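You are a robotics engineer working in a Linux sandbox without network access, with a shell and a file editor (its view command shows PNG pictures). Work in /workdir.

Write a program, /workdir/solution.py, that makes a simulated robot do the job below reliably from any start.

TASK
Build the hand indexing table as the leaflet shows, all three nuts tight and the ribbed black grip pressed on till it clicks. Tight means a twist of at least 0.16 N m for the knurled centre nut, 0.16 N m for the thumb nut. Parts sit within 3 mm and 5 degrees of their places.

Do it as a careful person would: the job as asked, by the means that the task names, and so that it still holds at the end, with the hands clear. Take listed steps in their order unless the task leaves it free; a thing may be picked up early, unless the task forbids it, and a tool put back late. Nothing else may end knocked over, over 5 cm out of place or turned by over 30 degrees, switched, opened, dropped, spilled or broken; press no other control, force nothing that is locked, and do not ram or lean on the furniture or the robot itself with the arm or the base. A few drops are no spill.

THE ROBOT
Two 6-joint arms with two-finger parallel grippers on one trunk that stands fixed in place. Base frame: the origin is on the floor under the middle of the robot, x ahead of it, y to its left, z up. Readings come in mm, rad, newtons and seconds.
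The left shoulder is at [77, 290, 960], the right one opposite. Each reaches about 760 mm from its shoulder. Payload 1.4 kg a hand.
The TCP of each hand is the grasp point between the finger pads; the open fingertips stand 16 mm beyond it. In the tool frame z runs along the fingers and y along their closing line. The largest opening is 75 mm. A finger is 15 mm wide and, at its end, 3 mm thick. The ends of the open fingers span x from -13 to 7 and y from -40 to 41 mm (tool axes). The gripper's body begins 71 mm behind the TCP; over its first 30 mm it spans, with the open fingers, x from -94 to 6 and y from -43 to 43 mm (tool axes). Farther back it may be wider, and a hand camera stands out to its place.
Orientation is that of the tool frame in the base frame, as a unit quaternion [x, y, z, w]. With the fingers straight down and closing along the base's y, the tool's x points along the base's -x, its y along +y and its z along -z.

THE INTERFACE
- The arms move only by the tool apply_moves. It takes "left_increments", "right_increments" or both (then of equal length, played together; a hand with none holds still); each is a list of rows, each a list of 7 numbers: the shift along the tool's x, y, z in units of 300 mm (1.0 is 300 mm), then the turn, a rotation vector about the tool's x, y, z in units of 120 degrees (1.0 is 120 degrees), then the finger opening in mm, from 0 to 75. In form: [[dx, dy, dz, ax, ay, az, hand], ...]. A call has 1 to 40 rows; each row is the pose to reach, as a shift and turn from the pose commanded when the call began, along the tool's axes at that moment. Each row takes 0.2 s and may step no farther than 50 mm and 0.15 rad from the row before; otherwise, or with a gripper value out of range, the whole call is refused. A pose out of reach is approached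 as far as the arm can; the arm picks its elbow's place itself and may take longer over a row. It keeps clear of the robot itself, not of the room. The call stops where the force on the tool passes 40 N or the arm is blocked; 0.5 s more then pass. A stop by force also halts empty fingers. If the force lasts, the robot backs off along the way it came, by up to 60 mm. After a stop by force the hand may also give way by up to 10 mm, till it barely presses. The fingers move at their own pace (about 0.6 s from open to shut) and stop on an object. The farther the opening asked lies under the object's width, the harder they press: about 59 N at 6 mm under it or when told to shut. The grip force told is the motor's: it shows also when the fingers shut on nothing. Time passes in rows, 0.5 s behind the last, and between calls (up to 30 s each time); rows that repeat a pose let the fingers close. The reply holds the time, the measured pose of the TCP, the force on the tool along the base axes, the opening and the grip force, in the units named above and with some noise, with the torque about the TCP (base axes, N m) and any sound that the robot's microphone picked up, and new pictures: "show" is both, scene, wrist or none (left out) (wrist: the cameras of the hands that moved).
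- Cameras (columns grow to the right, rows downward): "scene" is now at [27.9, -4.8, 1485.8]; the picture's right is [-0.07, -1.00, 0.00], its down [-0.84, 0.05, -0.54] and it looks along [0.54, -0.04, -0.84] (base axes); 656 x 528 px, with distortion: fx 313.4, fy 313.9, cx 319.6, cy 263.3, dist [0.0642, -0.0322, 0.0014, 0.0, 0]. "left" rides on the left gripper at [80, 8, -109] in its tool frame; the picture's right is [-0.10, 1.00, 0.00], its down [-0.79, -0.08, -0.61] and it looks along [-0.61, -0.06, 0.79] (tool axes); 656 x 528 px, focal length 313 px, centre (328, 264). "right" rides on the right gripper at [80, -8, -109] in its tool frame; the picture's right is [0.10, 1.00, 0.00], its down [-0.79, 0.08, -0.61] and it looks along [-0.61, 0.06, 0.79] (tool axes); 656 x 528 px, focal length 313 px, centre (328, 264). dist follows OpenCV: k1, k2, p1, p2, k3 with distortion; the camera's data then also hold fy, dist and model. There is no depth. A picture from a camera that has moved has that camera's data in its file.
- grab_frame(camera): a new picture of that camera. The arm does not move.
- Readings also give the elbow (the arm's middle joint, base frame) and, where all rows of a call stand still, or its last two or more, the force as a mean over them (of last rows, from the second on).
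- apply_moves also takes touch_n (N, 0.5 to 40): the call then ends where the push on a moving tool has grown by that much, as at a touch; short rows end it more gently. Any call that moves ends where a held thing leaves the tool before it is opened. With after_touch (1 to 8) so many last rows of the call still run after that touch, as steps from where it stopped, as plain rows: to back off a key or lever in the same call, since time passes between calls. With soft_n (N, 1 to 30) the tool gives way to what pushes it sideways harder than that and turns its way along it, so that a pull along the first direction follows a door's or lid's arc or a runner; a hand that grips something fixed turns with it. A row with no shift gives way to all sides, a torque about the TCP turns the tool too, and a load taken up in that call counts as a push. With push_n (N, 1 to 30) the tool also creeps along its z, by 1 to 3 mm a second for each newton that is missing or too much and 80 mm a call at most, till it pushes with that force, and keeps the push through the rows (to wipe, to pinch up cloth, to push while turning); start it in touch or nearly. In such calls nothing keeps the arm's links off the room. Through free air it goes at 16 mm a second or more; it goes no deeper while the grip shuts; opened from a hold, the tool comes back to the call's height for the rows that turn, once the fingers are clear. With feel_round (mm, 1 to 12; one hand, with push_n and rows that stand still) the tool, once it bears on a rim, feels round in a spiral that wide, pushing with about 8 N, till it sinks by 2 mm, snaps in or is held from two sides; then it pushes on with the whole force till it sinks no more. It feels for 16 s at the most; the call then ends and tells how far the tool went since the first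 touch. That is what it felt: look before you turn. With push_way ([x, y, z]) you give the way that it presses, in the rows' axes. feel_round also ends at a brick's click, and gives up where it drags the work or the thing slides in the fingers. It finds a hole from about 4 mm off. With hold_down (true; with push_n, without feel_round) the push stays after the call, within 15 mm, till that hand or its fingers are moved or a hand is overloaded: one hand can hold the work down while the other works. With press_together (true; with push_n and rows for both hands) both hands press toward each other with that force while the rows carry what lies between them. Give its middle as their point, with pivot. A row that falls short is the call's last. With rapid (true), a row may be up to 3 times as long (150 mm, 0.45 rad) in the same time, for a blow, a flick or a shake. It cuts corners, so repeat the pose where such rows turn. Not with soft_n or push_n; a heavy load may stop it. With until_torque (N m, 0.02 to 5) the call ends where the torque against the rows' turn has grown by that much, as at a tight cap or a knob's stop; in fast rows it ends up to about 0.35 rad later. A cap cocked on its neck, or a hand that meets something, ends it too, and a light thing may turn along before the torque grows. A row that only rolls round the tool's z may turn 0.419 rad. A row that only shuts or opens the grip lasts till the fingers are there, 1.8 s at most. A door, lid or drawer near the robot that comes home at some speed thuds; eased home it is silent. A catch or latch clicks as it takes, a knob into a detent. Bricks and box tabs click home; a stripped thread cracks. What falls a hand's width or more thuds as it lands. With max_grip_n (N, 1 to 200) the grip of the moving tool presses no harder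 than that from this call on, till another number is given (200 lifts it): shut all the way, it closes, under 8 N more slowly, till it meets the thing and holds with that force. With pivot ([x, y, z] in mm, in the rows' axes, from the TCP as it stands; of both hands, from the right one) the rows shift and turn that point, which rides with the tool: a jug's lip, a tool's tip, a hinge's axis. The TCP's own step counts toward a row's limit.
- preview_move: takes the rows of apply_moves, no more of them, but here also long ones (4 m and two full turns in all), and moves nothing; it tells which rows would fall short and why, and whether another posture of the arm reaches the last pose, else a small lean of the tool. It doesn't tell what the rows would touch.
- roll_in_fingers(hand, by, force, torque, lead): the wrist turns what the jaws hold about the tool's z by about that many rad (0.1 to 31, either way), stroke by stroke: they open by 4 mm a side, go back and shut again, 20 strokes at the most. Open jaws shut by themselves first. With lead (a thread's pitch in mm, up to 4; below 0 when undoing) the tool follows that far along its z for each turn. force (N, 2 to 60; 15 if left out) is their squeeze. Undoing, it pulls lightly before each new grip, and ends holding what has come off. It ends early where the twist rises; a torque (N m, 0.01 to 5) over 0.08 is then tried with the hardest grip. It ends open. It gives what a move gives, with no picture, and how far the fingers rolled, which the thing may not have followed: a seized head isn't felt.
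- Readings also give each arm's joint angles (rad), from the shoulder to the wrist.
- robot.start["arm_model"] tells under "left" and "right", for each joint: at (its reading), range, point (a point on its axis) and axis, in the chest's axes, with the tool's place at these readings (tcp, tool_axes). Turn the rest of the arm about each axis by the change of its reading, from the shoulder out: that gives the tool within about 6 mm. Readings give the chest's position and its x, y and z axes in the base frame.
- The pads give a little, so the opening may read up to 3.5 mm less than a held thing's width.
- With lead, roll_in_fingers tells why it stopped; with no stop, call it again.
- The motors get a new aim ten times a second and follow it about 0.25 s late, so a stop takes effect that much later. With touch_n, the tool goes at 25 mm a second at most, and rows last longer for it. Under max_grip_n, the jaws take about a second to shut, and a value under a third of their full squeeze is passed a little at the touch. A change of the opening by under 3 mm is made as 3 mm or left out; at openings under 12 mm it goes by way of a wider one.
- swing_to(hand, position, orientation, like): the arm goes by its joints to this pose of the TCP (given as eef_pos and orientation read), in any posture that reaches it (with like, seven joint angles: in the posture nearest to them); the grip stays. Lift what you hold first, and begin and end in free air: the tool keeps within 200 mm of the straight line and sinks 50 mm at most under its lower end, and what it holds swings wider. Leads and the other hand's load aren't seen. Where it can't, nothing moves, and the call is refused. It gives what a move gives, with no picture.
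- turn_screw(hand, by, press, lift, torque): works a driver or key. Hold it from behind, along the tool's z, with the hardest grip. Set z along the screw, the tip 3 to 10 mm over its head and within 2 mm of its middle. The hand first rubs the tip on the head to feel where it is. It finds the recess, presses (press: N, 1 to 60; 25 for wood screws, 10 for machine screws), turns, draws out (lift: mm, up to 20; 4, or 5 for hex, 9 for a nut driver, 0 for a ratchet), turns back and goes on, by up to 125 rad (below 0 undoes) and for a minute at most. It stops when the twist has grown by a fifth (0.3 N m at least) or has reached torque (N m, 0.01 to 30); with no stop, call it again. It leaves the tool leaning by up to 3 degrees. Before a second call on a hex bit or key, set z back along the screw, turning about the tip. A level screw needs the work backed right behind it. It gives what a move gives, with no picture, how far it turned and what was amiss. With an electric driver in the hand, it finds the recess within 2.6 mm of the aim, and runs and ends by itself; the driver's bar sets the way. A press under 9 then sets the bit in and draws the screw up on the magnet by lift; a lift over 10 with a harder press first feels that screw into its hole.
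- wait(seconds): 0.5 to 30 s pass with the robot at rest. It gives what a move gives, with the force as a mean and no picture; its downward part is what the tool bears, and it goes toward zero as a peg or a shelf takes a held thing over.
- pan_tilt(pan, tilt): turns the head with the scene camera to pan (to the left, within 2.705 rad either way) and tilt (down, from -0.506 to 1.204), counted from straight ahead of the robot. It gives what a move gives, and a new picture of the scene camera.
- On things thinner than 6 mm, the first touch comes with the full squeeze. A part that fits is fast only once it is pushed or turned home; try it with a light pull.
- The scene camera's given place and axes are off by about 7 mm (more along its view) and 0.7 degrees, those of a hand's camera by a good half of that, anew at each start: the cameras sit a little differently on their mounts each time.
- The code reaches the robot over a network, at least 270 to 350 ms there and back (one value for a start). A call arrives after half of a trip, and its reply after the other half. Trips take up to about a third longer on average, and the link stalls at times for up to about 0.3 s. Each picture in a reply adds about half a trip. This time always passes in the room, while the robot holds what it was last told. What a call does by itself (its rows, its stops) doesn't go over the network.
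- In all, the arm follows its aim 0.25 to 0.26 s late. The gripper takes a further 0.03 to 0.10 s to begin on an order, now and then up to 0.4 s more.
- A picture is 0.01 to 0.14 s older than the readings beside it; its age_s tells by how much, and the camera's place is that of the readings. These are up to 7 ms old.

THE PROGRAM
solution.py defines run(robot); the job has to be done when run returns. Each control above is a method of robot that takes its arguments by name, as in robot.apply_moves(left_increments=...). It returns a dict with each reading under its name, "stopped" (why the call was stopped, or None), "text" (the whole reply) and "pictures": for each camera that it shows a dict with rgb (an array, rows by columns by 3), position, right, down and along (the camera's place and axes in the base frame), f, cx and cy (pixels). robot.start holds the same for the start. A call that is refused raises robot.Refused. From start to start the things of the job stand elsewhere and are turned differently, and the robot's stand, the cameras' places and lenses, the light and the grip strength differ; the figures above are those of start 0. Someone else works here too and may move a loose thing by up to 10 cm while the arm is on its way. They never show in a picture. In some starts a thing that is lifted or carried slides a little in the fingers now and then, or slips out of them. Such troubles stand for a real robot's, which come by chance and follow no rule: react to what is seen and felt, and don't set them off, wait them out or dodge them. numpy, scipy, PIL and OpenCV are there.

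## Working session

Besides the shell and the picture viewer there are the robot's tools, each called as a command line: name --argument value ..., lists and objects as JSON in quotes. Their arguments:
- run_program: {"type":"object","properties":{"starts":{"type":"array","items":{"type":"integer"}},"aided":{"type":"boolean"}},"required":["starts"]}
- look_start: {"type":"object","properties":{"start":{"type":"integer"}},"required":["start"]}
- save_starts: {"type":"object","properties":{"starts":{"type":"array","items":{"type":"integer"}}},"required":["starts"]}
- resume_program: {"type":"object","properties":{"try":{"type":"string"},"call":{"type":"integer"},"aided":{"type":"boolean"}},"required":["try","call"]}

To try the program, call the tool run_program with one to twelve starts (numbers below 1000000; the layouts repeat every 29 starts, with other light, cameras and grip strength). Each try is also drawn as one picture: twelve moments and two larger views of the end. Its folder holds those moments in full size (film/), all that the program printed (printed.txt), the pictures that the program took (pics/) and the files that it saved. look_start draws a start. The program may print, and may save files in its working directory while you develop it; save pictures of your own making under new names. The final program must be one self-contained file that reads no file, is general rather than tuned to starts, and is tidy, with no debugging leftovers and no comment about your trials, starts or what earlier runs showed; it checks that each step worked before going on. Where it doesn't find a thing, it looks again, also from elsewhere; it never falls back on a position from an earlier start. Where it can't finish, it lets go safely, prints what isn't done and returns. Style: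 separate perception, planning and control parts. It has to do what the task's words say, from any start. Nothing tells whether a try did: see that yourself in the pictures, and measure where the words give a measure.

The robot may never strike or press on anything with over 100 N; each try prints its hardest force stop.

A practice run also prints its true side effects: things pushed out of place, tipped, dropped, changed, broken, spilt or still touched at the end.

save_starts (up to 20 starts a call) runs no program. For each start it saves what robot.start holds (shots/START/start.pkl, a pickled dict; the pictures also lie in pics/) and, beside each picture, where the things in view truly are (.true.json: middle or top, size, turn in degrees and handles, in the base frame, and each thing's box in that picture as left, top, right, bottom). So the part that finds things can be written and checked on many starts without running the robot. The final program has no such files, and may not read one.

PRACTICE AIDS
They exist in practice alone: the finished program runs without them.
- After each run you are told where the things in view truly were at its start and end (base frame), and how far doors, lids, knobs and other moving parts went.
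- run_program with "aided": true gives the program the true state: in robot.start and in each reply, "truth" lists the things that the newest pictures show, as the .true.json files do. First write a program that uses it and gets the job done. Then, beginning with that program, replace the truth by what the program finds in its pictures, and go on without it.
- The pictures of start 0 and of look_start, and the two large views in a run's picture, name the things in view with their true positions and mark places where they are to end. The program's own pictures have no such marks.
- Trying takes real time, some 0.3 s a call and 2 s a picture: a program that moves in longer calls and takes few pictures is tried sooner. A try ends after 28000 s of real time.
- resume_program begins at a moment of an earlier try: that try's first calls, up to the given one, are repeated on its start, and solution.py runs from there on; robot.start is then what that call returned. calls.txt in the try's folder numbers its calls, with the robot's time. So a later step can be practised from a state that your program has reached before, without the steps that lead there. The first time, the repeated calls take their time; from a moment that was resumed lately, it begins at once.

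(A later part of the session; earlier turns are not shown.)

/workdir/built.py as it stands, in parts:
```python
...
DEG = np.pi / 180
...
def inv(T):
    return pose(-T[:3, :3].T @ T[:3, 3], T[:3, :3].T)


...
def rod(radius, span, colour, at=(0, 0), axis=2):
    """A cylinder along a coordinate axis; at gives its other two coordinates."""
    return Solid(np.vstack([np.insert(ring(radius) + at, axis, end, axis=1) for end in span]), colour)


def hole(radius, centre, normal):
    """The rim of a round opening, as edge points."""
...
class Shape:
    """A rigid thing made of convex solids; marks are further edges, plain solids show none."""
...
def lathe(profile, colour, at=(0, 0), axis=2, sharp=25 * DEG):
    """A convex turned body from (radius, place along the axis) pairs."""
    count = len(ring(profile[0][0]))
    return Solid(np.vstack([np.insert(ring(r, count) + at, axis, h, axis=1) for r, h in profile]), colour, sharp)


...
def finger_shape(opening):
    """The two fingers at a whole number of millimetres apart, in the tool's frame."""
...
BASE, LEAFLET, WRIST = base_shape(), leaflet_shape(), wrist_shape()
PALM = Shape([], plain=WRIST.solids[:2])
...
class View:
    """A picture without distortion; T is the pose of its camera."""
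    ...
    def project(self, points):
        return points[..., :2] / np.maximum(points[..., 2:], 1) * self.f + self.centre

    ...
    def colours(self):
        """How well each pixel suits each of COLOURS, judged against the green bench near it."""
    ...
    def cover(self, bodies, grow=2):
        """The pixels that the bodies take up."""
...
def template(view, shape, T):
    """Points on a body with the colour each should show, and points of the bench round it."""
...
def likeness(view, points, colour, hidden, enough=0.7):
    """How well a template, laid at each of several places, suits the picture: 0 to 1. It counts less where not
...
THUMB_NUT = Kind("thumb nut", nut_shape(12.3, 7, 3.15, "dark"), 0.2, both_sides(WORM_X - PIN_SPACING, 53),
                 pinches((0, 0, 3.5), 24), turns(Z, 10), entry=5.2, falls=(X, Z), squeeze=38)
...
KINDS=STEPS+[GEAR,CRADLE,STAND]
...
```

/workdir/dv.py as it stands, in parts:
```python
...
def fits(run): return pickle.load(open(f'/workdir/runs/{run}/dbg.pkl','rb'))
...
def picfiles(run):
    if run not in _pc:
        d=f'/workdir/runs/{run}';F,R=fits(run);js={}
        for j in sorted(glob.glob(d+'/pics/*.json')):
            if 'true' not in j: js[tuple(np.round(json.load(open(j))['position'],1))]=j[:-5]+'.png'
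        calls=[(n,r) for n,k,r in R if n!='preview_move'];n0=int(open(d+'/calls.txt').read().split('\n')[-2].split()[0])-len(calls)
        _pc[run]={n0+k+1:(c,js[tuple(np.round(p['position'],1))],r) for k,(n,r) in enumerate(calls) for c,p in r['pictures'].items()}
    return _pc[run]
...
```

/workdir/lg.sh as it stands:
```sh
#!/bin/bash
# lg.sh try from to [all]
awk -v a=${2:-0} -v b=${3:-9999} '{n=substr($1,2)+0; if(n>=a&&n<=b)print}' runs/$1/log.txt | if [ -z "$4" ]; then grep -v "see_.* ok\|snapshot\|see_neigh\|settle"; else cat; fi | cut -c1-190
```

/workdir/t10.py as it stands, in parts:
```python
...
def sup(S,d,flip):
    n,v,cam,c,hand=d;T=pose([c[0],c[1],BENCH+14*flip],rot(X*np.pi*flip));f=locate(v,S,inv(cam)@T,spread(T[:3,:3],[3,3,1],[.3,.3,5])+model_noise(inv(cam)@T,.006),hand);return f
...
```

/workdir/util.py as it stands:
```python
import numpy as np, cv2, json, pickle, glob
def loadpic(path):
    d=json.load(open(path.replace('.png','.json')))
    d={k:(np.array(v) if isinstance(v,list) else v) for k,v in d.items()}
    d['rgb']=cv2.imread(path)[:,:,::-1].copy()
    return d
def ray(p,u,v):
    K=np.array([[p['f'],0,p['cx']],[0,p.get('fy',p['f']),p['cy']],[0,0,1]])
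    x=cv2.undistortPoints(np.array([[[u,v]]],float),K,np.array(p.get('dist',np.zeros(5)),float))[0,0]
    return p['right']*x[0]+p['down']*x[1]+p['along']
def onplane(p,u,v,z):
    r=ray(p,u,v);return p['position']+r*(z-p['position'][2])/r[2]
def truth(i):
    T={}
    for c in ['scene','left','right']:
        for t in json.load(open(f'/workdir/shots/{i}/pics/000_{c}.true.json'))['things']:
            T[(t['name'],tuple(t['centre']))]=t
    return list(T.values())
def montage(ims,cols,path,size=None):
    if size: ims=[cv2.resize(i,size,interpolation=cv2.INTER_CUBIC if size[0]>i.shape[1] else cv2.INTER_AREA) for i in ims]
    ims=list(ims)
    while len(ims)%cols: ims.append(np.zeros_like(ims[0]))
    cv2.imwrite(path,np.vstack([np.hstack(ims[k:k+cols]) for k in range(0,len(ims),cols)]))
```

```bash
cd /workdir && cat src/j_job.py; cat t10.py; cat dv.py dbg.py
```

```text
# ======================================================================================
# The job: the leaflet's steps in their order, each taken up again after a trouble
# ======================================================================================

ATTEMPTS = 10  # troubles in one step
MOVES = 30  # things done in one step
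SETBACKS = (Trouble, ValueError)  # the latter comes from a fit or a plan that has no numerical solution


class Job:
    def __init__(self, robot):
        self.robot, self.world = robot, World()
        self.hands = Hands(robot, self.world)

    def overview(self, pan=0.05, tilt=1.0):
        view = View(self.robot.pan_tilt(pan=pan, tilt=tilt)["pictures"]["scene"])
        return view, [body for arm in self.hands.arms for body in arm.bodies()]

    def get_ready(self):
        for arm in self.hands.arms:
            Eye(arm, View(self.robot.start["pictures"][arm.side]), self.world).see_hand()
            arm.glide([arm.model.joints(self.hands.park_pose(arm))], 75)
        for pan, tilt in ((0.05, 1.0), (0.25, 0.9), (-0.2, 0.9), (0.05, 0.75)):
            view, hands = self.overview(pan, tilt)
            if self.world.find_fixtures(view, hands):
                break
        else:
            raise Trouble("the table's base and the leaflet aren't to be seen")
        self.world.survey(view, hands)
        for arm in self.hands.arms:
            self.calibrate(arm)
            self.hands.park()

    def calibrate(self, arm):
        """Lets a hand look at the base from several sides."""
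        target, good = carry(self.world.base, [-15, 0, 15]), 0
        for yaw, distance in ((0, 270), (0, 230), (60, 230), (25, 210), (-60, 230), (-25, 210), (0, 200), (40, 250)):
            planner = self.hands.planner(arm)
            views = [planner.outlook(target, distance, yaw, lean) for lean in range(5 + 15 * (good % 2), 50, 5)]
            views = [T for T in views if np.isfinite(planner.strain(T)) and planner.clearance(T, 75) > 8]
            if views and good < 5:
                self.hands.travel(arm, views[0])
                eye = Eye(arm, arm.view(), self.world)
                good += eye.see_base()
                eye.see_hand()
        if good < 3:
            raise Trouble(f"the {arm.side} camera doesn't make out the base")

    def inspect(self):
        """Lets a hand's camera check a part that only the head has seen; tells whether there was one."""
        part = min((part for part in self.world.parts if part.loose and not part.checked),
                   key=lambda part: part.T[1, 3], default=None)
        if part:
            point = part.middle
            eye = self.hands.look_at(point)
            if eye:
                eye.see_around(point, but=part)
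            part.checked = True
            if eye and not (eye.see_part(part, 30) or eye.see_part(part, 120)):
                part.lose(None)
        return part is not None

    def hunches(self, part):
        """Poses near which a lost part may lie, and how near: where it was, where the head sees its like, and
        then all over the bench."""
        if part.last is not None:
            yield level(part.last, part.rest.T), 140
        for pan in (0.05, -0.25, 0.3):
            self.hands.park()
            yield from ((T, 30) for score, T in self.world.sightings(part, *self.overview(pan), 2) if score > 0.3)
        for y in (0, 170, -170, 340, -340):
            for x in (110, -50, -210):
                yield shifted(part.rest.T, np.r_[self.world.base[:2, 3] + [x, y], 0]), 120

    def find(self, part):
        """Looks for a part whose place isn't known."""
        for seat in self.world.open_seats(part) if part.last is not None else ():
            if np.linalg.norm(np.cross((seat - part.last)[:3, 3], part.kind.way)) < 15:
                with suppress(Trouble):
                    part.T = part.seat = nearest(seat @ part.kind.alike, part.last)
                    self.check_seat(None, part)
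                    part.fitted = not part.kind.squeeze
                if part.T is not None:
                    return
        for T, radius in self.hunches(part):
            eye = self.hands.look_at(T[:3, 3])
            part.T = T
            if eye and eye.see_part(part, radius):
                eye = self.hands.look_at(part.middle, 40, 180)
                if not eye or eye.see_part(part, 15):
                    return
            part.lose(part.last)
        raise Trouble("it isn't to be found")

    def recover(self):
        """Gets the hands out into free air, and empty."""
        for arm in self.hands.arms:
            if arm.load:
                place = arm.T @ arm.load.T
                with suppress(Stopped):
                    arm.fingers(0)
                if arm.width < arm.load.width - 6:
                    arm.load.part.lose(place)
                    arm.load = None
            if arm.exit:
                self.hands.back_out(arm)
                arm.trust_readings()
            if arm.load:
                stance = self.hands.strategist.laying(arm)
                if stance is None:
                    raise Trouble("there is no place to lay it down")
                self.hands.lay(arm, stance)

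    def check_seat(self, arm, part, height=0.0):
        """Makes sure by sight that a part sits on its seat, or no higher over it than given."""
        seat, seen = part.seat, None
        for yaw in (None if arm else 0, 50, -50):
            eye = self.hands.look(arm) if yaw is None else self.hands.look_at(seat[:3, 3], yaw)
            short = eye and eye.see_seated(part)
            log('   seat', part.kind.name, short)
            if short is not None and short < height + 2.5:
                return
            T = eye and eye.see_near(part, shifted(seat, -part.kind.way * (short or 0)))
            seen = seen if T is None else T
        part.lose(seat)
        if seen is not None:
            part.T, part.rest, part.checked = seen, None, True
        raise Trouble("it isn't seen on its seat" if seen is None else "it doesn't sit right")

    def install(self, plan):
        """Takes the held part to its seat and leaves it there."""
        hands, arm, part, kind = self.hands, plan.arm, plan.part, plan.part.kind
        put_on = hands.start_nut if kind.squeeze else hands.press_on if kind is GRIP else hands.feed
        for attempt in range(3):
            if attempt or np.linalg.norm(np.cross((plan.goal - arm.T @ arm.load.T)[:3, 3], kind.way)) > 3:
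                hands.back_out(arm)
                plan = hands.present(plan)
            arm.exit = plan.place._replace(T=shifted(plan.goal @ inv(arm.load.T), -kind.way * (kind.entry + 8)))
            try:
                put_on(arm, plan.goal)
                break
            except Miss as miss:
                log('MISS', miss)
                if attempt == 2:
                    raise
        part.seat, part.rest = plan.goal, None
        hands.release(arm, plan.place._replace(back=Z) if kind.squeeze else plan.place, plan.goal)
        self.check_seat(arm, part, kind.entry if kind.squeeze else 0)

    def approach(self, choose):
        """Hovers over parts till the plan that choose() gives suits what the hand's camera sees."""
        plan = choose()
        for _ in range(5):
            if plan is None:
                raise Trouble("there is no way to take it")
            self.hands.hover(plan)
            before, plan = plan, choose()
            if (type(plan) is type(before) and plan.arm is before.arm and plan.part is before.part
                    and np.all(np.less(apart(before.pick.T, plan.pick.T), (15, 0.3)))):
                return plan
        raise Trouble("it shows differently at each look")

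    def move(self, choose):
        """Carries out the plan that choose() gives."""
        plan = self.approach(choose)
        arm, part = plan.arm, plan.part
        log('==', part.kind.name, arm.side, 'DRAG' if isinstance(plan, Drag) else 'final' if plan.final else 'STAGE', 'lean %.0f' % (np.arccos(min(1, -plan.pick.T[2, 2])) / DEG), 't', arm.reply['time'])
        part.mishaps.update({arm.side: 0.4, "drag" if isinstance(plan, Drag) else plan.grasp: 0.6})
        if isinstance(plan, Drag):
            self.hands.drag(plan)
        else:
            self.hands.grasp(plan)
            if plan.final:
                self.install(plan)
                part.fitted = not part.kind.squeeze
            else:
                self.hands.back_out(arm)
                self.hands.lay(arm, plan.place)
        part.mishaps.clear()

    def prepare(self):
        """Does one thing that makes the bench ready for building; tells whether there was one to do."""
        strategist = self.hands.strategist
        if self.inspect():
            return True
        for part in self.world.parts:
            if part.kind.seats and part.T is None and not part.sought:
                part.sought = True
                self.find(part)
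                return True
        for part in self.world.parts:
            if part.kind.seats and part.loose and strategist.hemmed_in(part) and strategist.relocate(part):
                self.move(lambda: strategist.relocate(part))
                return True
        return False

    def advance(self, kind):
        """Does one thing that brings the parts of a kind nearer to being fitted; tells whether there was one to do."""
        strategist = self.hands.strategist
        parts = [part for part in self.world.parts if part.kind is kind and not part.fitted]
        if not parts:
            return False
        started = [part for part in parts if part.seat is not None]
        lost = [part for part in parts if part.T is None]
        if started:
            arm = self.hands.tighten(started[0])
            self.hands.back_out(arm)
            self.check_seat(arm, started[0])
            started[0].fitted = True
        elif lost:
            self.find(lost[0])
        elif blocking := next(filter(strategist.relocate, strategist.in_the_way(kind)), None):
            self.move(lambda: strategist.relocate(blocking))
        else:
            self.move(lambda: strategist.fetch([part for part in parts if part.loose]))
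        return True

    def persist(self, name, action):
        """Repeats an action till it has nothing left to do, and puts things in order after each trouble."""
        troubles, muddled = 0, True
        for _ in range(MOVES):
            try:
                if muddled:
                    self.recover()
                    muddled = False
                if not action():
                    return
                snapshot(self, name)
            except SETBACKS as trouble:
                print(f"{name}: {trouble}")
                log('TROUBLE', trouble)
                troubles, muddled = troubles + 1, True
                if troubles >= ATTEMPTS:
                    break
        raise Trouble(f"{name}: given up")

    def build(self):
        self.get_ready()
        with suppress(Trouble):
            self.persist("making ready", self.prepare)
        for kind in STEPS:
            self.persist(kind.name, lambda: self.advance(kind))

    def withdraw(self):
        """Leaves nothing in the fingers and takes the hands away from the table."""
        for _ in range(3):
            with suppress(*SETBACKS):
                self.recover()
                self.hands.park()
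                return


def run(robot):
    job = Job(robot)
    try:
        job.build()
    except SETBACKS as trouble:
        print(trouble)
    job.withdraw()
    missing = [part.kind.name for part in job.world.parts if part.kind.seats and not part.fitted]
    print("Not fitted: " + ", ".join(missing) if missing else "The table is built.")
from dv import *
run='034_start35';F,R=fits(run)
def nut(r,rc,hc,bore,ch=0):
    return Shape([rod(r,(hc,14),'dark'),rod(rc,(0,hc),'dark')],[hole(bore,14*Z,Z),hole(bore,0*Z,-Z)])
D=[]
for x in F:
    if x['name']=='thumb nut' and x['what']=='see_part' and x['n'] in (414,417,420,510,512,516,518,529,531,535,555,557,404,406,425,432,436,438):
        _,fn,rep=picfiles(run)[x['n']];v=View(util.loadpic(fn));tool=inv(x['mount']);hand=[(finger_shape(round(x['width'])),tool),(PALM,tool)]
        D.append((x['n'],v,x['cam'],carry(x['cam']@x['T'],[0,0,7]),hand))
up=(404,406,425,432,436,438)
def sup(S,d,flip):
    n,v,cam,c,hand=d;T=pose([c[0],c[1],BENCH+14*flip],rot(X*np.pi*flip));f=locate(v,S,inv(cam)@T,spread(T[:3,:3],[3,3,1],[.3,.3,5])+model_noise(inv(cam)@T,.006),hand);return f
if __name__=='__main__':
  for p in [(12.3,7,4,3.15),(12.3,7,3,3.15),(12.3,7,2.5,3.15),(12.3,7,2,3.15),(12.3,6.5,3,3.15),(12.3,7.5,3,3.15),(12.3,7,3,3.4),(12.3,7,3,2.9),(12.1,7,3,3.15),(12.5,7,3,3.15)]:
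    S=nut(*p);a=np.array([sup(S,d,d[0] not in up).support for d in D]);m=np.array([d[0] in up for d in D]);print(p,'%.3f %.3f'%(a[~m].mean(),a[m].mean()),a[~m].round(2))
# offline: the program with its dev tools, and snapshots of tries
import glob,sys,pickle,json,time,types,os
os.makedirs('/tmp/dv',exist_ok=True);_cwd=os.getcwd();os.chdir('/tmp/dv')
_src=''.join(open(f).read() for f in sorted(glob.glob('/workdir/src/*.py')))+open('/workdir/dbg.py').read()
open('/workdir/built.py','w').write(_src)
_m=types.ModuleType('solution');sys.modules['solution']=_m;_m.RESUME=None
exec(compile(_src,'/workdir/built.py','exec'),_m.__dict__);os.chdir(_cwd)
_m_=_m;globals().update({k:v for k,v in _m.__dict__.items() if not k.startswith('__')})
sys.path.insert(0,'/workdir');import util
from util import montage
def snap(run,n=None):
    ns=sorted(int(f.split('snap')[-1][:-4]) for f in glob.glob(f'/workdir/runs/{run}/snap*.pkl'))
    k=max(x for x in ns if n is None or x<=n);return restore(f'/workdir/runs/{run}/snap{k}.pkl',None)[0]
def fits(run): return pickle.load(open(f'/workdir/runs/{run}/dbg.pkl','rb'))
nm={id(PLATFORM):'platf',id(WRIST):'wrist',**_m._name}
def why(P,T,op):
    r=[]
    for n,sh,m in(('fing',finger_shape(round(op)),0),('wrist',WRIST,6)):
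        r.append((round(float(carry(T,sh.corners)[:,2].min()-BENCH-m),1),n,'bench'))
        for o,w in P.bodies: r.append((round(float(gap(sh,T,o,w,25)-m),1),n,nm.get(id(o))))
    return min(r,key=lambda e:e[0])
_pc={}
def picfiles(run):
    if run not in _pc:
        d=f'/workdir/runs/{run}';F,R=fits(run);js={}
        for j in sorted(glob.glob(d+'/pics/*.json')):
            if 'true' not in j: js[tuple(np.round(json.load(open(j))['position'],1))]=j[:-5]+'.png'
        calls=[(n,r) for n,k,r in R if n!='preview_move'];n0=int(open(d+'/calls.txt').read().split('\n')[-2].split()[0])-len(calls)
        _pc[run]={n0+k+1:(c,js[tuple(np.round(p['position'],1))],r) for k,(n,r) in enumerate(calls) for c,p in r['pictures'].items()}
    return _pc[run]
def eye_at(J,run,n):
    side,f,_=picfiles(run)[n];arm=J.hands.arms[side=='right']
    F,R=fits(run);arm.width=[x for x in F if x['n']==n][0]['width']
    v=View(util.loadpic(f));arm.q=arm.chain.inverse(v.T@inv(arm.model.nominal_mount));e=Eye(arm,v,J.world);e.see_base();return e


# ---------------- development only ----------------
import pickle as _pk, time as _tm, os as _os
np.set_printoptions(suppress=True,precision=2,linewidth=200)
_LOG=open('log.txt','a');_FITS=[];_N=[0];_REP=[]
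def log(*a):
    print(f'[{_N[0]}]',*a,file=_LOG,flush=True)
_name={id(BASE):'base',id(LEAFLET):'leaflet'}
KINDS=STEPS+[GEAR,CRADLE,STAND]
for _k in KINDS:
    _name[id(_k.shape)]=_k.name
    if _k.holder: _name[id(_k.nested)]=_k.name+'+'
def _draw(view,items,size=420):
    pts=[view.project(carry(T,visible_edges(view,s,T,o)[:,:3])) for s,T,o in items]
    al=np.vstack(pts)
    if len(al): c=(al.max(0)+al.min(0))/2;r=int(np.ptp(al,axis=0).max()/2+25)
    else: c=view.centre;r=328
    k=size/(2*r);M=np.array([[-k,0,size/2+k*c[0]],[0,-k,size/2+k*c[1]]])
    im=cv2.warpAffine((255*(view.rgb[:,:,::-1]/255)**.8).astype(np.uint8),M,(size,size),flags=cv2.INTER_CUBIC)
    for p,col in zip(pts,[(255,0,255),(255,255,0),(0,0,255),(255,0,0)]*5):
        for q in p@M[:,:2].T+M[:,2]: cv2.circle(im,tuple((q*16).astype(int).tolist()),11,col,-1,cv2.LINE_AA,4)
    return im
_locate=locate;_seen=[]
def locate(view,shape,guess,cov,others=(),reach=12):
    f=_locate(view,shape,guess,cov,others,reach);_seen.append((f,shape,guess,others));return f
def _wrap_eye(name):
    orig=getattr(Eye,name)
    def w(self,*a,**k):
        _seen.clear();t=_tm.process_time();before=self.camera.copy();r=orig(self,*a,**k)
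        if _seen:
            f,sh,g,o=max(_seen,key=lambda e:e[0].support*(e[0].count>30))
            if f.count:
                log(name,self.arm.side,_name.get(id(sh)),'ok' if r is not None and r is not False else 'NO','sup',np.array([e[0].support for e in _seen]),'n',f.count,'d',to_twist(inv(g)@f.T)*[1,1,1,57,57,57],'cam moved',(self.camera-before)[:3,3],'%.1fs'%(_tm.process_time()-t))
                im=_draw(self.view,[(sh,f.T,o)]);cv2.putText(im,f'{_N[0]} {name[4:]} {f.support:.2f}',(3,14),0,.5,(0,0,255),1);cv2.imwrite(f'o{_N[0]:04d}_{name[4:]}.jpg',im)
                _FITS.append(dict(others=[(_name[id(a)],b) for a,b in o if id(a) in _name],n=_N[0],what=name,side=self.arm.side,name=_name.get(id(sh)),T=f.T,support=f.support,cam=self.camera,q=self.q,width=self.arm.width,mount=self.model.mount(),ok=r is not None and r is not False))
        return r
    setattr(Eye,name,w)
for _n in [n for n in dir(Eye) if n.startswith('see_') and n!='see_around']: _wrap_eye(_n)
class _Spy:
    def __init__(s,r): s.r=r;s.start=r.start;s.Refused=r.Refused
    def __getattr__(s,n):
        f=getattr(s.r,n)
        def w(**k):
            rep=f(**k)
            if n!='preview_move': _N[0]+=1
            _REP.append((n,k,{a:(b if a!='pictures' else {c:{x:y for x,y in p.items() if x!='rgb'} for c,p in b.items()}) for a,b in rep.items()}))
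            odd={a:b for a,b in rep.items() if b is not None and not a.startswith(('left_','right_','chest','head','left joints','right joints')) and a not in('text','time','pictures','taken','stops so far') and not a.startswith('stopped in')}
            if odd: log(n,odd)
            return rep
        return w
def snapshot(J,tag,*more):
    r=J.robot
    class P(_pk.Pickler):
        def persistent_id(s,o):
            if o is r: return ('r',0)
            if isinstance(o,Kind): return ('k',o.name)
            if isinstance(o,Rest): return ('s',o.kind.name,o.kind.rests.index(o))
            if isinstance(o,type) and o.__name__ in globals() and o.__module__==Arm.__module__: return ('c',o.__name__)
    P(open(f'snap{_N[0]}.pkl','wb')).dump((J,_N[0],more));log('snapshot',tag)
def restore(path,robot):
    class U(_pk.Unpickler):
        def persistent_load(s,p):
            if p[0]=='r': return robot
            if p[0]=='c': return globals()[p[1]]
            k=[k for k in KINDS if k.name==p[1]][0];return k if p[0]=='k' else k.rests[p[2]] if p[0]=='s' else None if p[0]=='g' else k.holder.shape
    J,_N[0],more=U(open(path,'rb')).load()
    return (J,*more)
def finish():
    _pk.dump((_FITS,_REP),open('dbg.pkl','wb'))
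def state(arm,seated,tag):
    log(tag,'pos',(arm.T-seated)[:3,3],'tilt',rotvec(arm.T[:3,:3]@seated[:3,:3].T)/DEG,'F',arm.reply[arm.side+'_wrist_force'],'w',arm.width)
_settle=Arm.settle
def _s(self,T,opening=None):
    _settle(self,T,opening);q=self.model.joints(T)
    a=self.chain.torques(self.q,self.point,-Z)/STIFFNESS/FRICTION
    log('  settle',self.side[0],'err',(self.T-T)[:3,3].round(1),'extra weight %.2f'%(a@((self.q-q)/FRICTION)/(a@a)),'w',self.width)
Arm.settle=_s

SETBACKS=(Trouble,)
_run=run
def run(robot):
    robot=_Spy(robot)
    try:
        if RESUME:
            J,=restore(RESUME,robot);Job.__init__=lambda self,r:self.__dict__.update(J.__dict__)
        _run(robot)
    except Exception:
        import traceback;print(traceback.format_exc()[-500:]);log(traceback.format_exc()[-700:])
    finish()
_ready=Job.get_ready
def _r(self):
    if not RESUME: _ready(self);snapshot(self,'ready')
Job.get_ready=_r
```

```bash
cd /workdir && export OMP_NUM_THREADS=1 OPENBLAS_NUM_THREADS=1; cat > t16.py <<'E'
from t10 import *
def nut2(r,rc,hc,bore,ch):
    return Shape([lathe([(r,hc+ch),(r,14-ch),(r-ch,14),(r-ch,hc)],'dark',sharp=40*DEG) if ch else rod(r,(hc,14),'dark'),rod(rc,(0,hc),'dark')],[hole(bore,14*Z,Z),hole(bore,0*Z,-Z)])
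for p in [(12.3,7,4,3.15,0),(12.3,7,3.4,3.15,0),(12.3,7,3,3.15,0)]:
    S=nut2(*p);print(p)
    for d in D:
        a,b=sup(S,d,0),sup(S,d,1)
        print(d[0],'UP  ' if d[0] in up else 'FLIP','up %.2f %d flip %.2f %d'%(a.support,a.count,b.support,b.count),' sup ratio %.2f'%(b.support/a.support),' edges ratio %.2f'%((b.support-.15)*b.count/((a.support-.15)*a.count)),'dist %.0f'%np.linalg.norm(d[2][:3,3]-d[3]))
E
python3 t16.py
```

```text
(12.3, 7, 4, 3.15, 0)
404 UP   up 0.66 138 flip 0.39 200  sup ratio 0.60  edges ratio 0.69 dist 210
406 UP   up 0.61 138 flip 0.37 204  sup ratio 0.60  edges ratio 0.70 dist 173
414 FLIP up 0.64 136 flip 0.57 202  sup ratio 0.89  edges ratio 1.27 dist 192
417 FLIP up 0.65 136 flip 0.56 202  sup ratio 0.86  edges ratio 1.21 dist 181
420 FLIP up 0.67 136 flip 0.61 202  sup ratio 0.92  edges ratio 1.33 dist 211
425 UP   up 0.63 138 flip 0.43 202  sup ratio 0.68  edges ratio 0.86 dist 172
432 UP   up 0.66 136 flip 0.40 200  sup ratio 0.59  edges ratio 0.70 dist 204
436 UP   up 0.66 138 flip 0.45 202  sup ratio 0.69  edges ratio 0.88 dist 212
438 UP   up 0.61 138 flip 0.39 194  sup ratio 0.65  edges ratio 0.75 dist 173
510 FLIP up 0.49 157 flip 0.50 192  sup ratio 1.02  edges ratio 1.25 dist 210
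512 FLIP up 0.48 158 flip 0.44 189  sup ratio 0.92  edges ratio 1.05 dist 163
516 FLIP up 0.60 138 flip 0.51 202  sup ratio 0.85  edges ratio 1.17 dist 221
518 FLIP up 0.62 132 flip 0.52 196  sup ratio 0.83  edges ratio 1.15 dist 181
529 FLIP up 0.62 138 flip 0.57 202  sup ratio 0.93  edges ratio 1.32 dist 212
531 FLIP up 0.62 149 flip 0.50 189  sup ratio 0.80  edges ratio 0.93 dist 194
535 FLIP up 0.65 151 flip 0.50 192  sup ratio 0.77  edges ratio 0.89 dist 194
555 FLIP up 0.54 156 flip 0.50 190  sup ratio 0.94  edges ratio 1.11 dist 206
557 FLIP up 0.54 159 flip 0.49 189  sup ratio 0.90  edges ratio 1.03 dist 166
(12.3, 7, 3.4, 3.15, 0)
404 UP   up 0.64 140 flip 0.39 204  sup ratio 0.60  edges ratio 0.69 dist 210
406 UP   up 0.58 140 flip 0.36 206  sup ratio 0.61  edges ratio 0.71 dist 173
414 FLIP up 0.63 138 flip 0.59 204  sup ratio 0.93  edges ratio 1.35 dist 192
417 FLIP up 0.62 138 flip 0.57 204  sup ratio 0.91  edges ratio 1.31 dist 181
420 FLIP up 0.64 138 flip 0.61 204  sup ratio 0.96  edges ratio 1.40 dist 211
425 UP   up 0.60 140 flip 0.38 204  sup ratio 0.64  edges ratio 0.75 dist 172
432 UP   up 0.66 138 flip 0.40 202  sup ratio 0.61  edges ratio 0.72 dist 204
436 UP   up 0.61 140 flip 0.39 204  sup ratio 0.64  edges ratio 0.77 dist 212
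438 UP   up 0.57 140 flip 0.39 202  sup ratio 0.69  edges ratio 0.84 dist 173
510 FLIP up 0.48 154 flip 0.48 193  sup ratio 0.98  edges ratio 1.22 dist 210
512 FLIP up 0.45 158 flip 0.48 191  sup ratio 1.06  edges ratio 1.32 dist 163
516 FLIP up 0.56 140 flip 0.50 204  sup ratio 0.90  edges ratio 1.25 dist 221
518 FLIP up 0.56 134 flip 0.51 198  sup ratio 0.91  edges ratio 1.30 dist 181
529 FLIP up 0.59 140 flip 0.57 204  sup ratio 0.97  edges ratio 1.40 dist 212
531 FLIP up 0.62 145 flip 0.56 193  sup ratio 0.91  edges ratio 1.17 dist 194
535 FLIP up 0.64 148 flip 0.56 196  sup ratio 0.88  edges ratio 1.11 dist 194
555 FLIP up 0.50 155 flip 0.54 192  sup ratio 1.09  edges ratio 1.40 dist 206
557 FLIP up 0.50 159 flip 0.49 191  sup ratio 0.98  edges ratio 1.17 dist 166
(12.3, 7, 3, 3.15, 0)
404 UP   up 0.63 140 flip 0.38 202  sup ratio 0.60  edges ratio 0.69 dist 210
406 UP   up 0.56 140 flip 0.34 204  sup ratio 0.61  edges ratio 0.68 dist 173
414 FLIP up 0.62 138 flip 0.60 202  sup ratio 0.97  edges ratio 1.40 dist 192
417 FLIP up 0.58 138 flip 0.56 202  sup ratio 0.96  edges ratio 1.39 dist 181
420 FLIP up 0.60 138 flip 0.59 202  sup ratio 0.99  edges ratio 1.44 dist 211
425 UP   up 0.55 140 flip 0.34 202  sup ratio 0.62  edges ratio 0.70 dist 172
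432 UP   up 0.65 138 flip 0.40 200  sup ratio 0.62  edges ratio 0.73 dist 204
436 UP   up 0.57 140 flip 0.36 202  sup ratio 0.63  edges ratio 0.72 dist 212
438 UP   up 0.54 140 flip 0.36 204  sup ratio 0.68  edges ratio 0.80 dist 173
510 FLIP up 0.52 154 flip 0.49 192  sup ratio 0.94  edges ratio 1.14 dist 210
512 FLIP up 0.42 156 flip 0.52 189  sup ratio 1.25  edges ratio 1.68 dist 163
516 FLIP up 0.53 140 flip 0.49 202  sup ratio 0.93  edges ratio 1.31 dist 221
518 FLIP up 0.52 134 flip 0.51 196  sup ratio 0.98  edges ratio 1.42 dist 181
529 FLIP up 0.57 140 flip 0.57 204  sup ratio 0.98  edges ratio 1.43 dist 212
531 FLIP up 0.55 140 flip 0.56 194  sup ratio 1.01  edges ratio 1.41 dist 194
535 FLIP up 0.56 142 flip 0.55 196  sup ratio 0.98  edges ratio 1.34 dist 194
555 FLIP up 0.47 153 flip 0.55 190  sup ratio 1.16  edges ratio 1.53 dist 206
557 FLIP up 0.44 157 flip 0.50 189  sup ratio 1.12  edges ratio 1.43 dist 166
```

```bash
cd /workdir && ./lg.sh 034_start35 545 575 all | cut -c1-260
```

```text
[545] see_base left base ok sup [0.52] n 889 d [ 0.09  1.04 -0.15  0.06  0.08  0.09] cam moved [-0.25 -0.56 -0.11] 0.3s
[545]    rests [([0, 0, -1], 0.59, 0.64, 136), ([0, 0, 1], 0.55, 0.59, 202)]
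[545] see_part left thumb nut ok sup [0.64 0.64 0.19 0.59] n 136 d [-1.43  0.31 -0.9   0.04  0.1  -1.  ] cam moved [ 0.06 -0.09 -0.05] 0.4s
[546]   travel left 1 off 0.8
[547] see_base left base ok sup [0.54] n 967 d [-0.64 -0.5  -0.1   0.09  0.08 -0.04] cam moved [ 0.44  0.42 -0.27] 0.3s
[547]    rests [([0, 0, -1], 0.58, 0.63, 149), ([1, 0, 0], 0.21, 0.29, 138), ([0, 0, 1], 0.47, 0.5, 190)]
[547] see_part left thumb nut ok sup [0.63 0.63 0.18 0.29 0.5  0.5  0.49] n 149 d [-6.6   6.54 -1.81 -0.07 -0.17 -2.78] cam moved [-0.04  0.03  0.47] 0.6s
[547] TROUBLE it shows differently at each look
[548]   travel left 1 off 1.2
[549] see_base left base ok sup [0.51] n 923 d [ 0.01  1.14 -0.11  0.07  0.05  0.07] cam moved [-0.1  -0.68 -0.06] 0.3s
[549]    rests [([0, 0, -1], 0.56, 0.61, 138), ([1, 0, 0], 0.28, 0.34, 148), ([0, 0, 1], 0.54, 0.59, 204)]
[549] see_part left thumb nut ok sup [0.61 0.61 0.2  0.34 0.59] n 138 d [-1.34  0.05 -0.88  0.01  0.07  6.01] cam moved [ 0.05 -0.08 -0.01] 0.4s
[550]   travel left 1 off 2.0
[551] see_base left base ok sup [0.54] n 956 d [-0.71 -0.7  -0.15  0.03 -0.01 -0.08] cam moved [0.59 0.39 0.13] 0.2s
[551]    rests [([0, 0, -1], 0.58, 0.63, 149), ([0, 0, 1], 0.46, 0.5, 190)]
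[551] see_part left thumb nut ok sup [0.63 0.63 0.23 0.22 0.5  0.48 0.49] n 149 d [ 3.35 -3.73 -1.54 -0.02 -0.13 -2.41] cam moved [-0.06  0.05  0.38] 0.5s
[552]   travel left 1 off 1.1
[553] see_base left base ok sup [0.51] n 891 d [ 0.44  0.92 -0.32  0.06  0.05  0.09] cam moved [-0.49 -0.46  0.1 ] 0.2s
[553]    rests [([0, 0, -1], 0.56, 0.61, 136), ([0, 0, 1], 0.56, 0.6, 204)]
[553] see_part left thumb nut ok sup [0.61 0.61 0.19 0.6 ] n 136 d [-1.68 -0.01 -0.65  0.08  0.15 -1.45] cam moved [ 0.05 -0.11 -0.06] 0.3s
[554]   travel left 1 off 1.1
[555] see_base left base ok sup [0.55] n 1046 d [-0.    1.49 -0.25  0.02  0.14  0.17] cam moved [ 0.07 -0.73 -0.27] 0.3s
[555]    rests [([0, 0, -1], 0.44, 0.51, 156), ([0, 0, 1], 0.46, 0.51, 189)]
[555] see_part left thumb nut ok sup [0.51 0.5  0.19 0.17 0.5  0.51 0.5 ] n 156 d [ 0.02  0.28 -1.72 -0.06 -0.19  0.44] cam moved [ 0.03 -0.02 -0.07] 0.8s
[555] == thumb nut left STAGE lean 46 t 1482.3
[556]   settle l err [-0.2  0.   1.7] extra weight -0.48 w 44.2
[557] see_base left base ok sup [0.56] n 765 d [-0.65 -1.4  -0.59  0.09  0.01 -0.06] cam moved [0.52 1.14 0.37] 0.3s
[557]    rests [([0, 0, -1], 0.43, 0.51, 158), ([0, 0, 1], 0.41, 0.47, 189)]
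[557] see_part left thumb nut ok sup [0.51 0.51 0.12 0.19 0.46 0.47 0.47] n 158 d [-9.42  9.24 -2.    0.21  0.03  3.22] cam moved [-0.06  0.07  0.65] 0.7s
[557] TROUBLE it doesn't lie as it did a moment ago
[560]   travel left 1 off 1.4
[561] see_base left base ok sup [0.51] n 910 d [-0.87 -1.21 -0.21  0.08  0.04 -0.12] cam moved [0.66 0.93 0.04] 0.3s
[561]    rests [([0, 0, -1], 0.56, 0.61, 138), ([1, 0, 0], 0.21, 0.25, 152), ([0, 0, 1], 0.54, 0.59, 202)]
[561] see_part left thumb nut ok sup [0.61 0.6  0.21 0.25 0.59 0.59] n 138 d [-2.76  1.47 -1.35  0.01  0.06  1.46] cam moved [ 0.08 -0.12  0.03] 0.6s
[562]   travel left 1 off 0.9
[563]   travel right 1 off 3.5
[564] see_base right base ok sup [0.49] n 702 d [-1.75 -0.14 -0.9  -0.11  0.13  0.07] cam moved [ 1.17 -0.03  0.44] 0.3s
[564] see_part right thumb nut NO sup [0.53] n 155 d [ 0.31  0.03 -0.53 -0.12  0.04 -2.  ] cam moved [0. 0. 0.] 0.3s
[564] see_part right thumb nut NO sup [0.14 0.53] n 155 d [ 0.31  0.03 -0.53 -0.12  0.04 -2.  ] cam moved [0. 0. 0.] 0.3s
[564] TROUBLE it isn't where it was
[565]   travel right 1 off 1.0
[566]   travel left 1 off 1.6
[567] see_base left base ok sup [0.52] n 847 d [-0.17 -0.56 -0.07  0.06  0.02 -0.04] cam moved [ 0.1   0.51 -0.01] 0.3s
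[567]    rests [([0, 0, -1], 0.56, 0.6, 136), ([1, 0, 0], 0.21, 0.25, 151), ([0, 0, 1], 0.51, 0.54, 202)]
[567] see_part left thumb nut ok sup [0.6  0.6  0.19 0.25 0.54] n 136 d [-1.03  0.32 -0.88 -0.06  0.06  3.86] cam moved [ 0.04 -0.08 -0.09] 0.5s
[568]   travel left 1 off 4.0
[569] see_base left base ok sup [0.56] n 512 d [-0.25  0.94  0.21  0.05  0.07  0.01] cam moved [ 0.08 -0.71 -0.33] 0.3s
[569]    rests [([0, 0, -1], 0.58, 0.65, 136), ([0, 0, 1], 0.51, 0.56, 200)]
[569] see_part left thumb nut ok sup [0.65 0.23 0.56 0.56] n 136 d [ 1.3   0.5  -1.59 -0.1   0.25 -1.55] cam moved [ 0.11 -0.05 -0.1 ] 0.5s
[569] snapshot thumb nut
[570]   travel left 1 off 2.8
[571]   travel right 1 off 3.1
[572] see_base right base ok sup [0.49] n 693 d [-0.46 -0.16  0.12 -0.07 -0.01  0.05] cam moved [ 0.41  0.05 -0.07] 0.2s
[572] see_part right thumb nut NO sup [0.55] n 152 d [ 0.32 -0.36  4.23  0.05  0.02 -0.88] cam moved [0. 0. 0.] 0.2s
[572] see_part right thumb nut NO sup [0.19 0.55] n 152 d [ 0.32 -0.36  4.23  0.05  0.02 -0.88] cam moved [0. 0. 0.] 0.3s
[572] TROUBLE it isn't where it was
[573]   travel right 1 off 0.8
[574]   travel left 1 off 2.5
[575] see_base left base ok sup [0.5] n 885 d [-0.71 -1.39  0.1   0.05  0.01 -0.09] cam moved [ 0.59  1.14 -0.12] 0.3s
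[575]    rests [([0, 0, -1], 0.58, 0.62, 136), ([0, 0, 1], 0.55, 0.59, 202)]
[575] see_part left thumb nut ok sup [0.62 0.62 0.18 0.59] n 136 d [ 0.94 -1.34 -0.92  0.08 -0.07  0.77] cam moved [ 0.04 -0.1  -0.05] 0.5s
```

```bash
cd /workdir && export OMP_NUM_THREADS=1 OPENBLAS_NUM_THREADS=1; cat > t17.py <<'E'
from dv import *
run='034_start35';F,R=fits(run)
ims=[]
for n in (564,572,567):
    x=[x for x in F if x['n']==n and x['what']=='see_part'][0]
    _,fn,rep=picfiles(run)[n];v=View(util.loadpic(fn));tool=inv(x['mount']);hand=[(finger_shape(round(x['width'])),tool),(PALM,tool)]
    oth=[([k.shape for k in KINDS if k.name==a]+[k.nested for k in KINDS if k.name+'+'==a]+[BASE if a=='base' else LEAFLET])[0] for a,b in x['others']]
    others=hand+list(zip(oth,[b for a,b in x['others']]))
    hid=v.cover(others)
    pts,col=template(v,THUMB_NUT.shape,x['T'])
    px=v.project(pts);u,w=px.round().astype(int).T
    print(n,'like',likeness(v,pts,col,hid),'body',v.colours[w,u,col][col>0].mean(),'bench',v.colours[w,u,col][col==0].mean(),'hidden',hid[w,u].mean(),v.rgb[w,u][col>0].mean(0),v.rgb[w,u][col==0].mean(0))
    ims+= [v.rgb[:,:,::-1].copy(), cv2.cvtColor((v.colours[...,4]*255*(1-.5*hid)).astype(np.uint8),cv2.COLOR_GRAY2BGR)]
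    for q in px[col>0]: cv2.circle(ims[-1],tuple(q.round().astype(int).tolist()),1,(0,0,255),-1)
cv2.imwrite('m.png',np.vstack([np.hstack(ims[0:2]),np.hstack(ims[4:6])]))
E
python3 t17.py
```

```text
564 like 0.11461478202251056 body 0.21662510957085448 bench 0.8634363878518343 hidden 0.23348017621145375 [126.36 127.58 120.79] [118.02 134.85 116.8 ]
572 like 0.14607848327419184 body 0.23269105350015729 bench 0.8812550647805134 hidden 0.2026431718061674 [124.8  125.69 119.18] [115.93 132.59 114.92]
567 like 0.9412724647028036 body 0.970704775679019 bench 0.9958694223130103 hidden 0.0 [61.19 59.64 51.41] [ 89.31 106.39  84.06]
```

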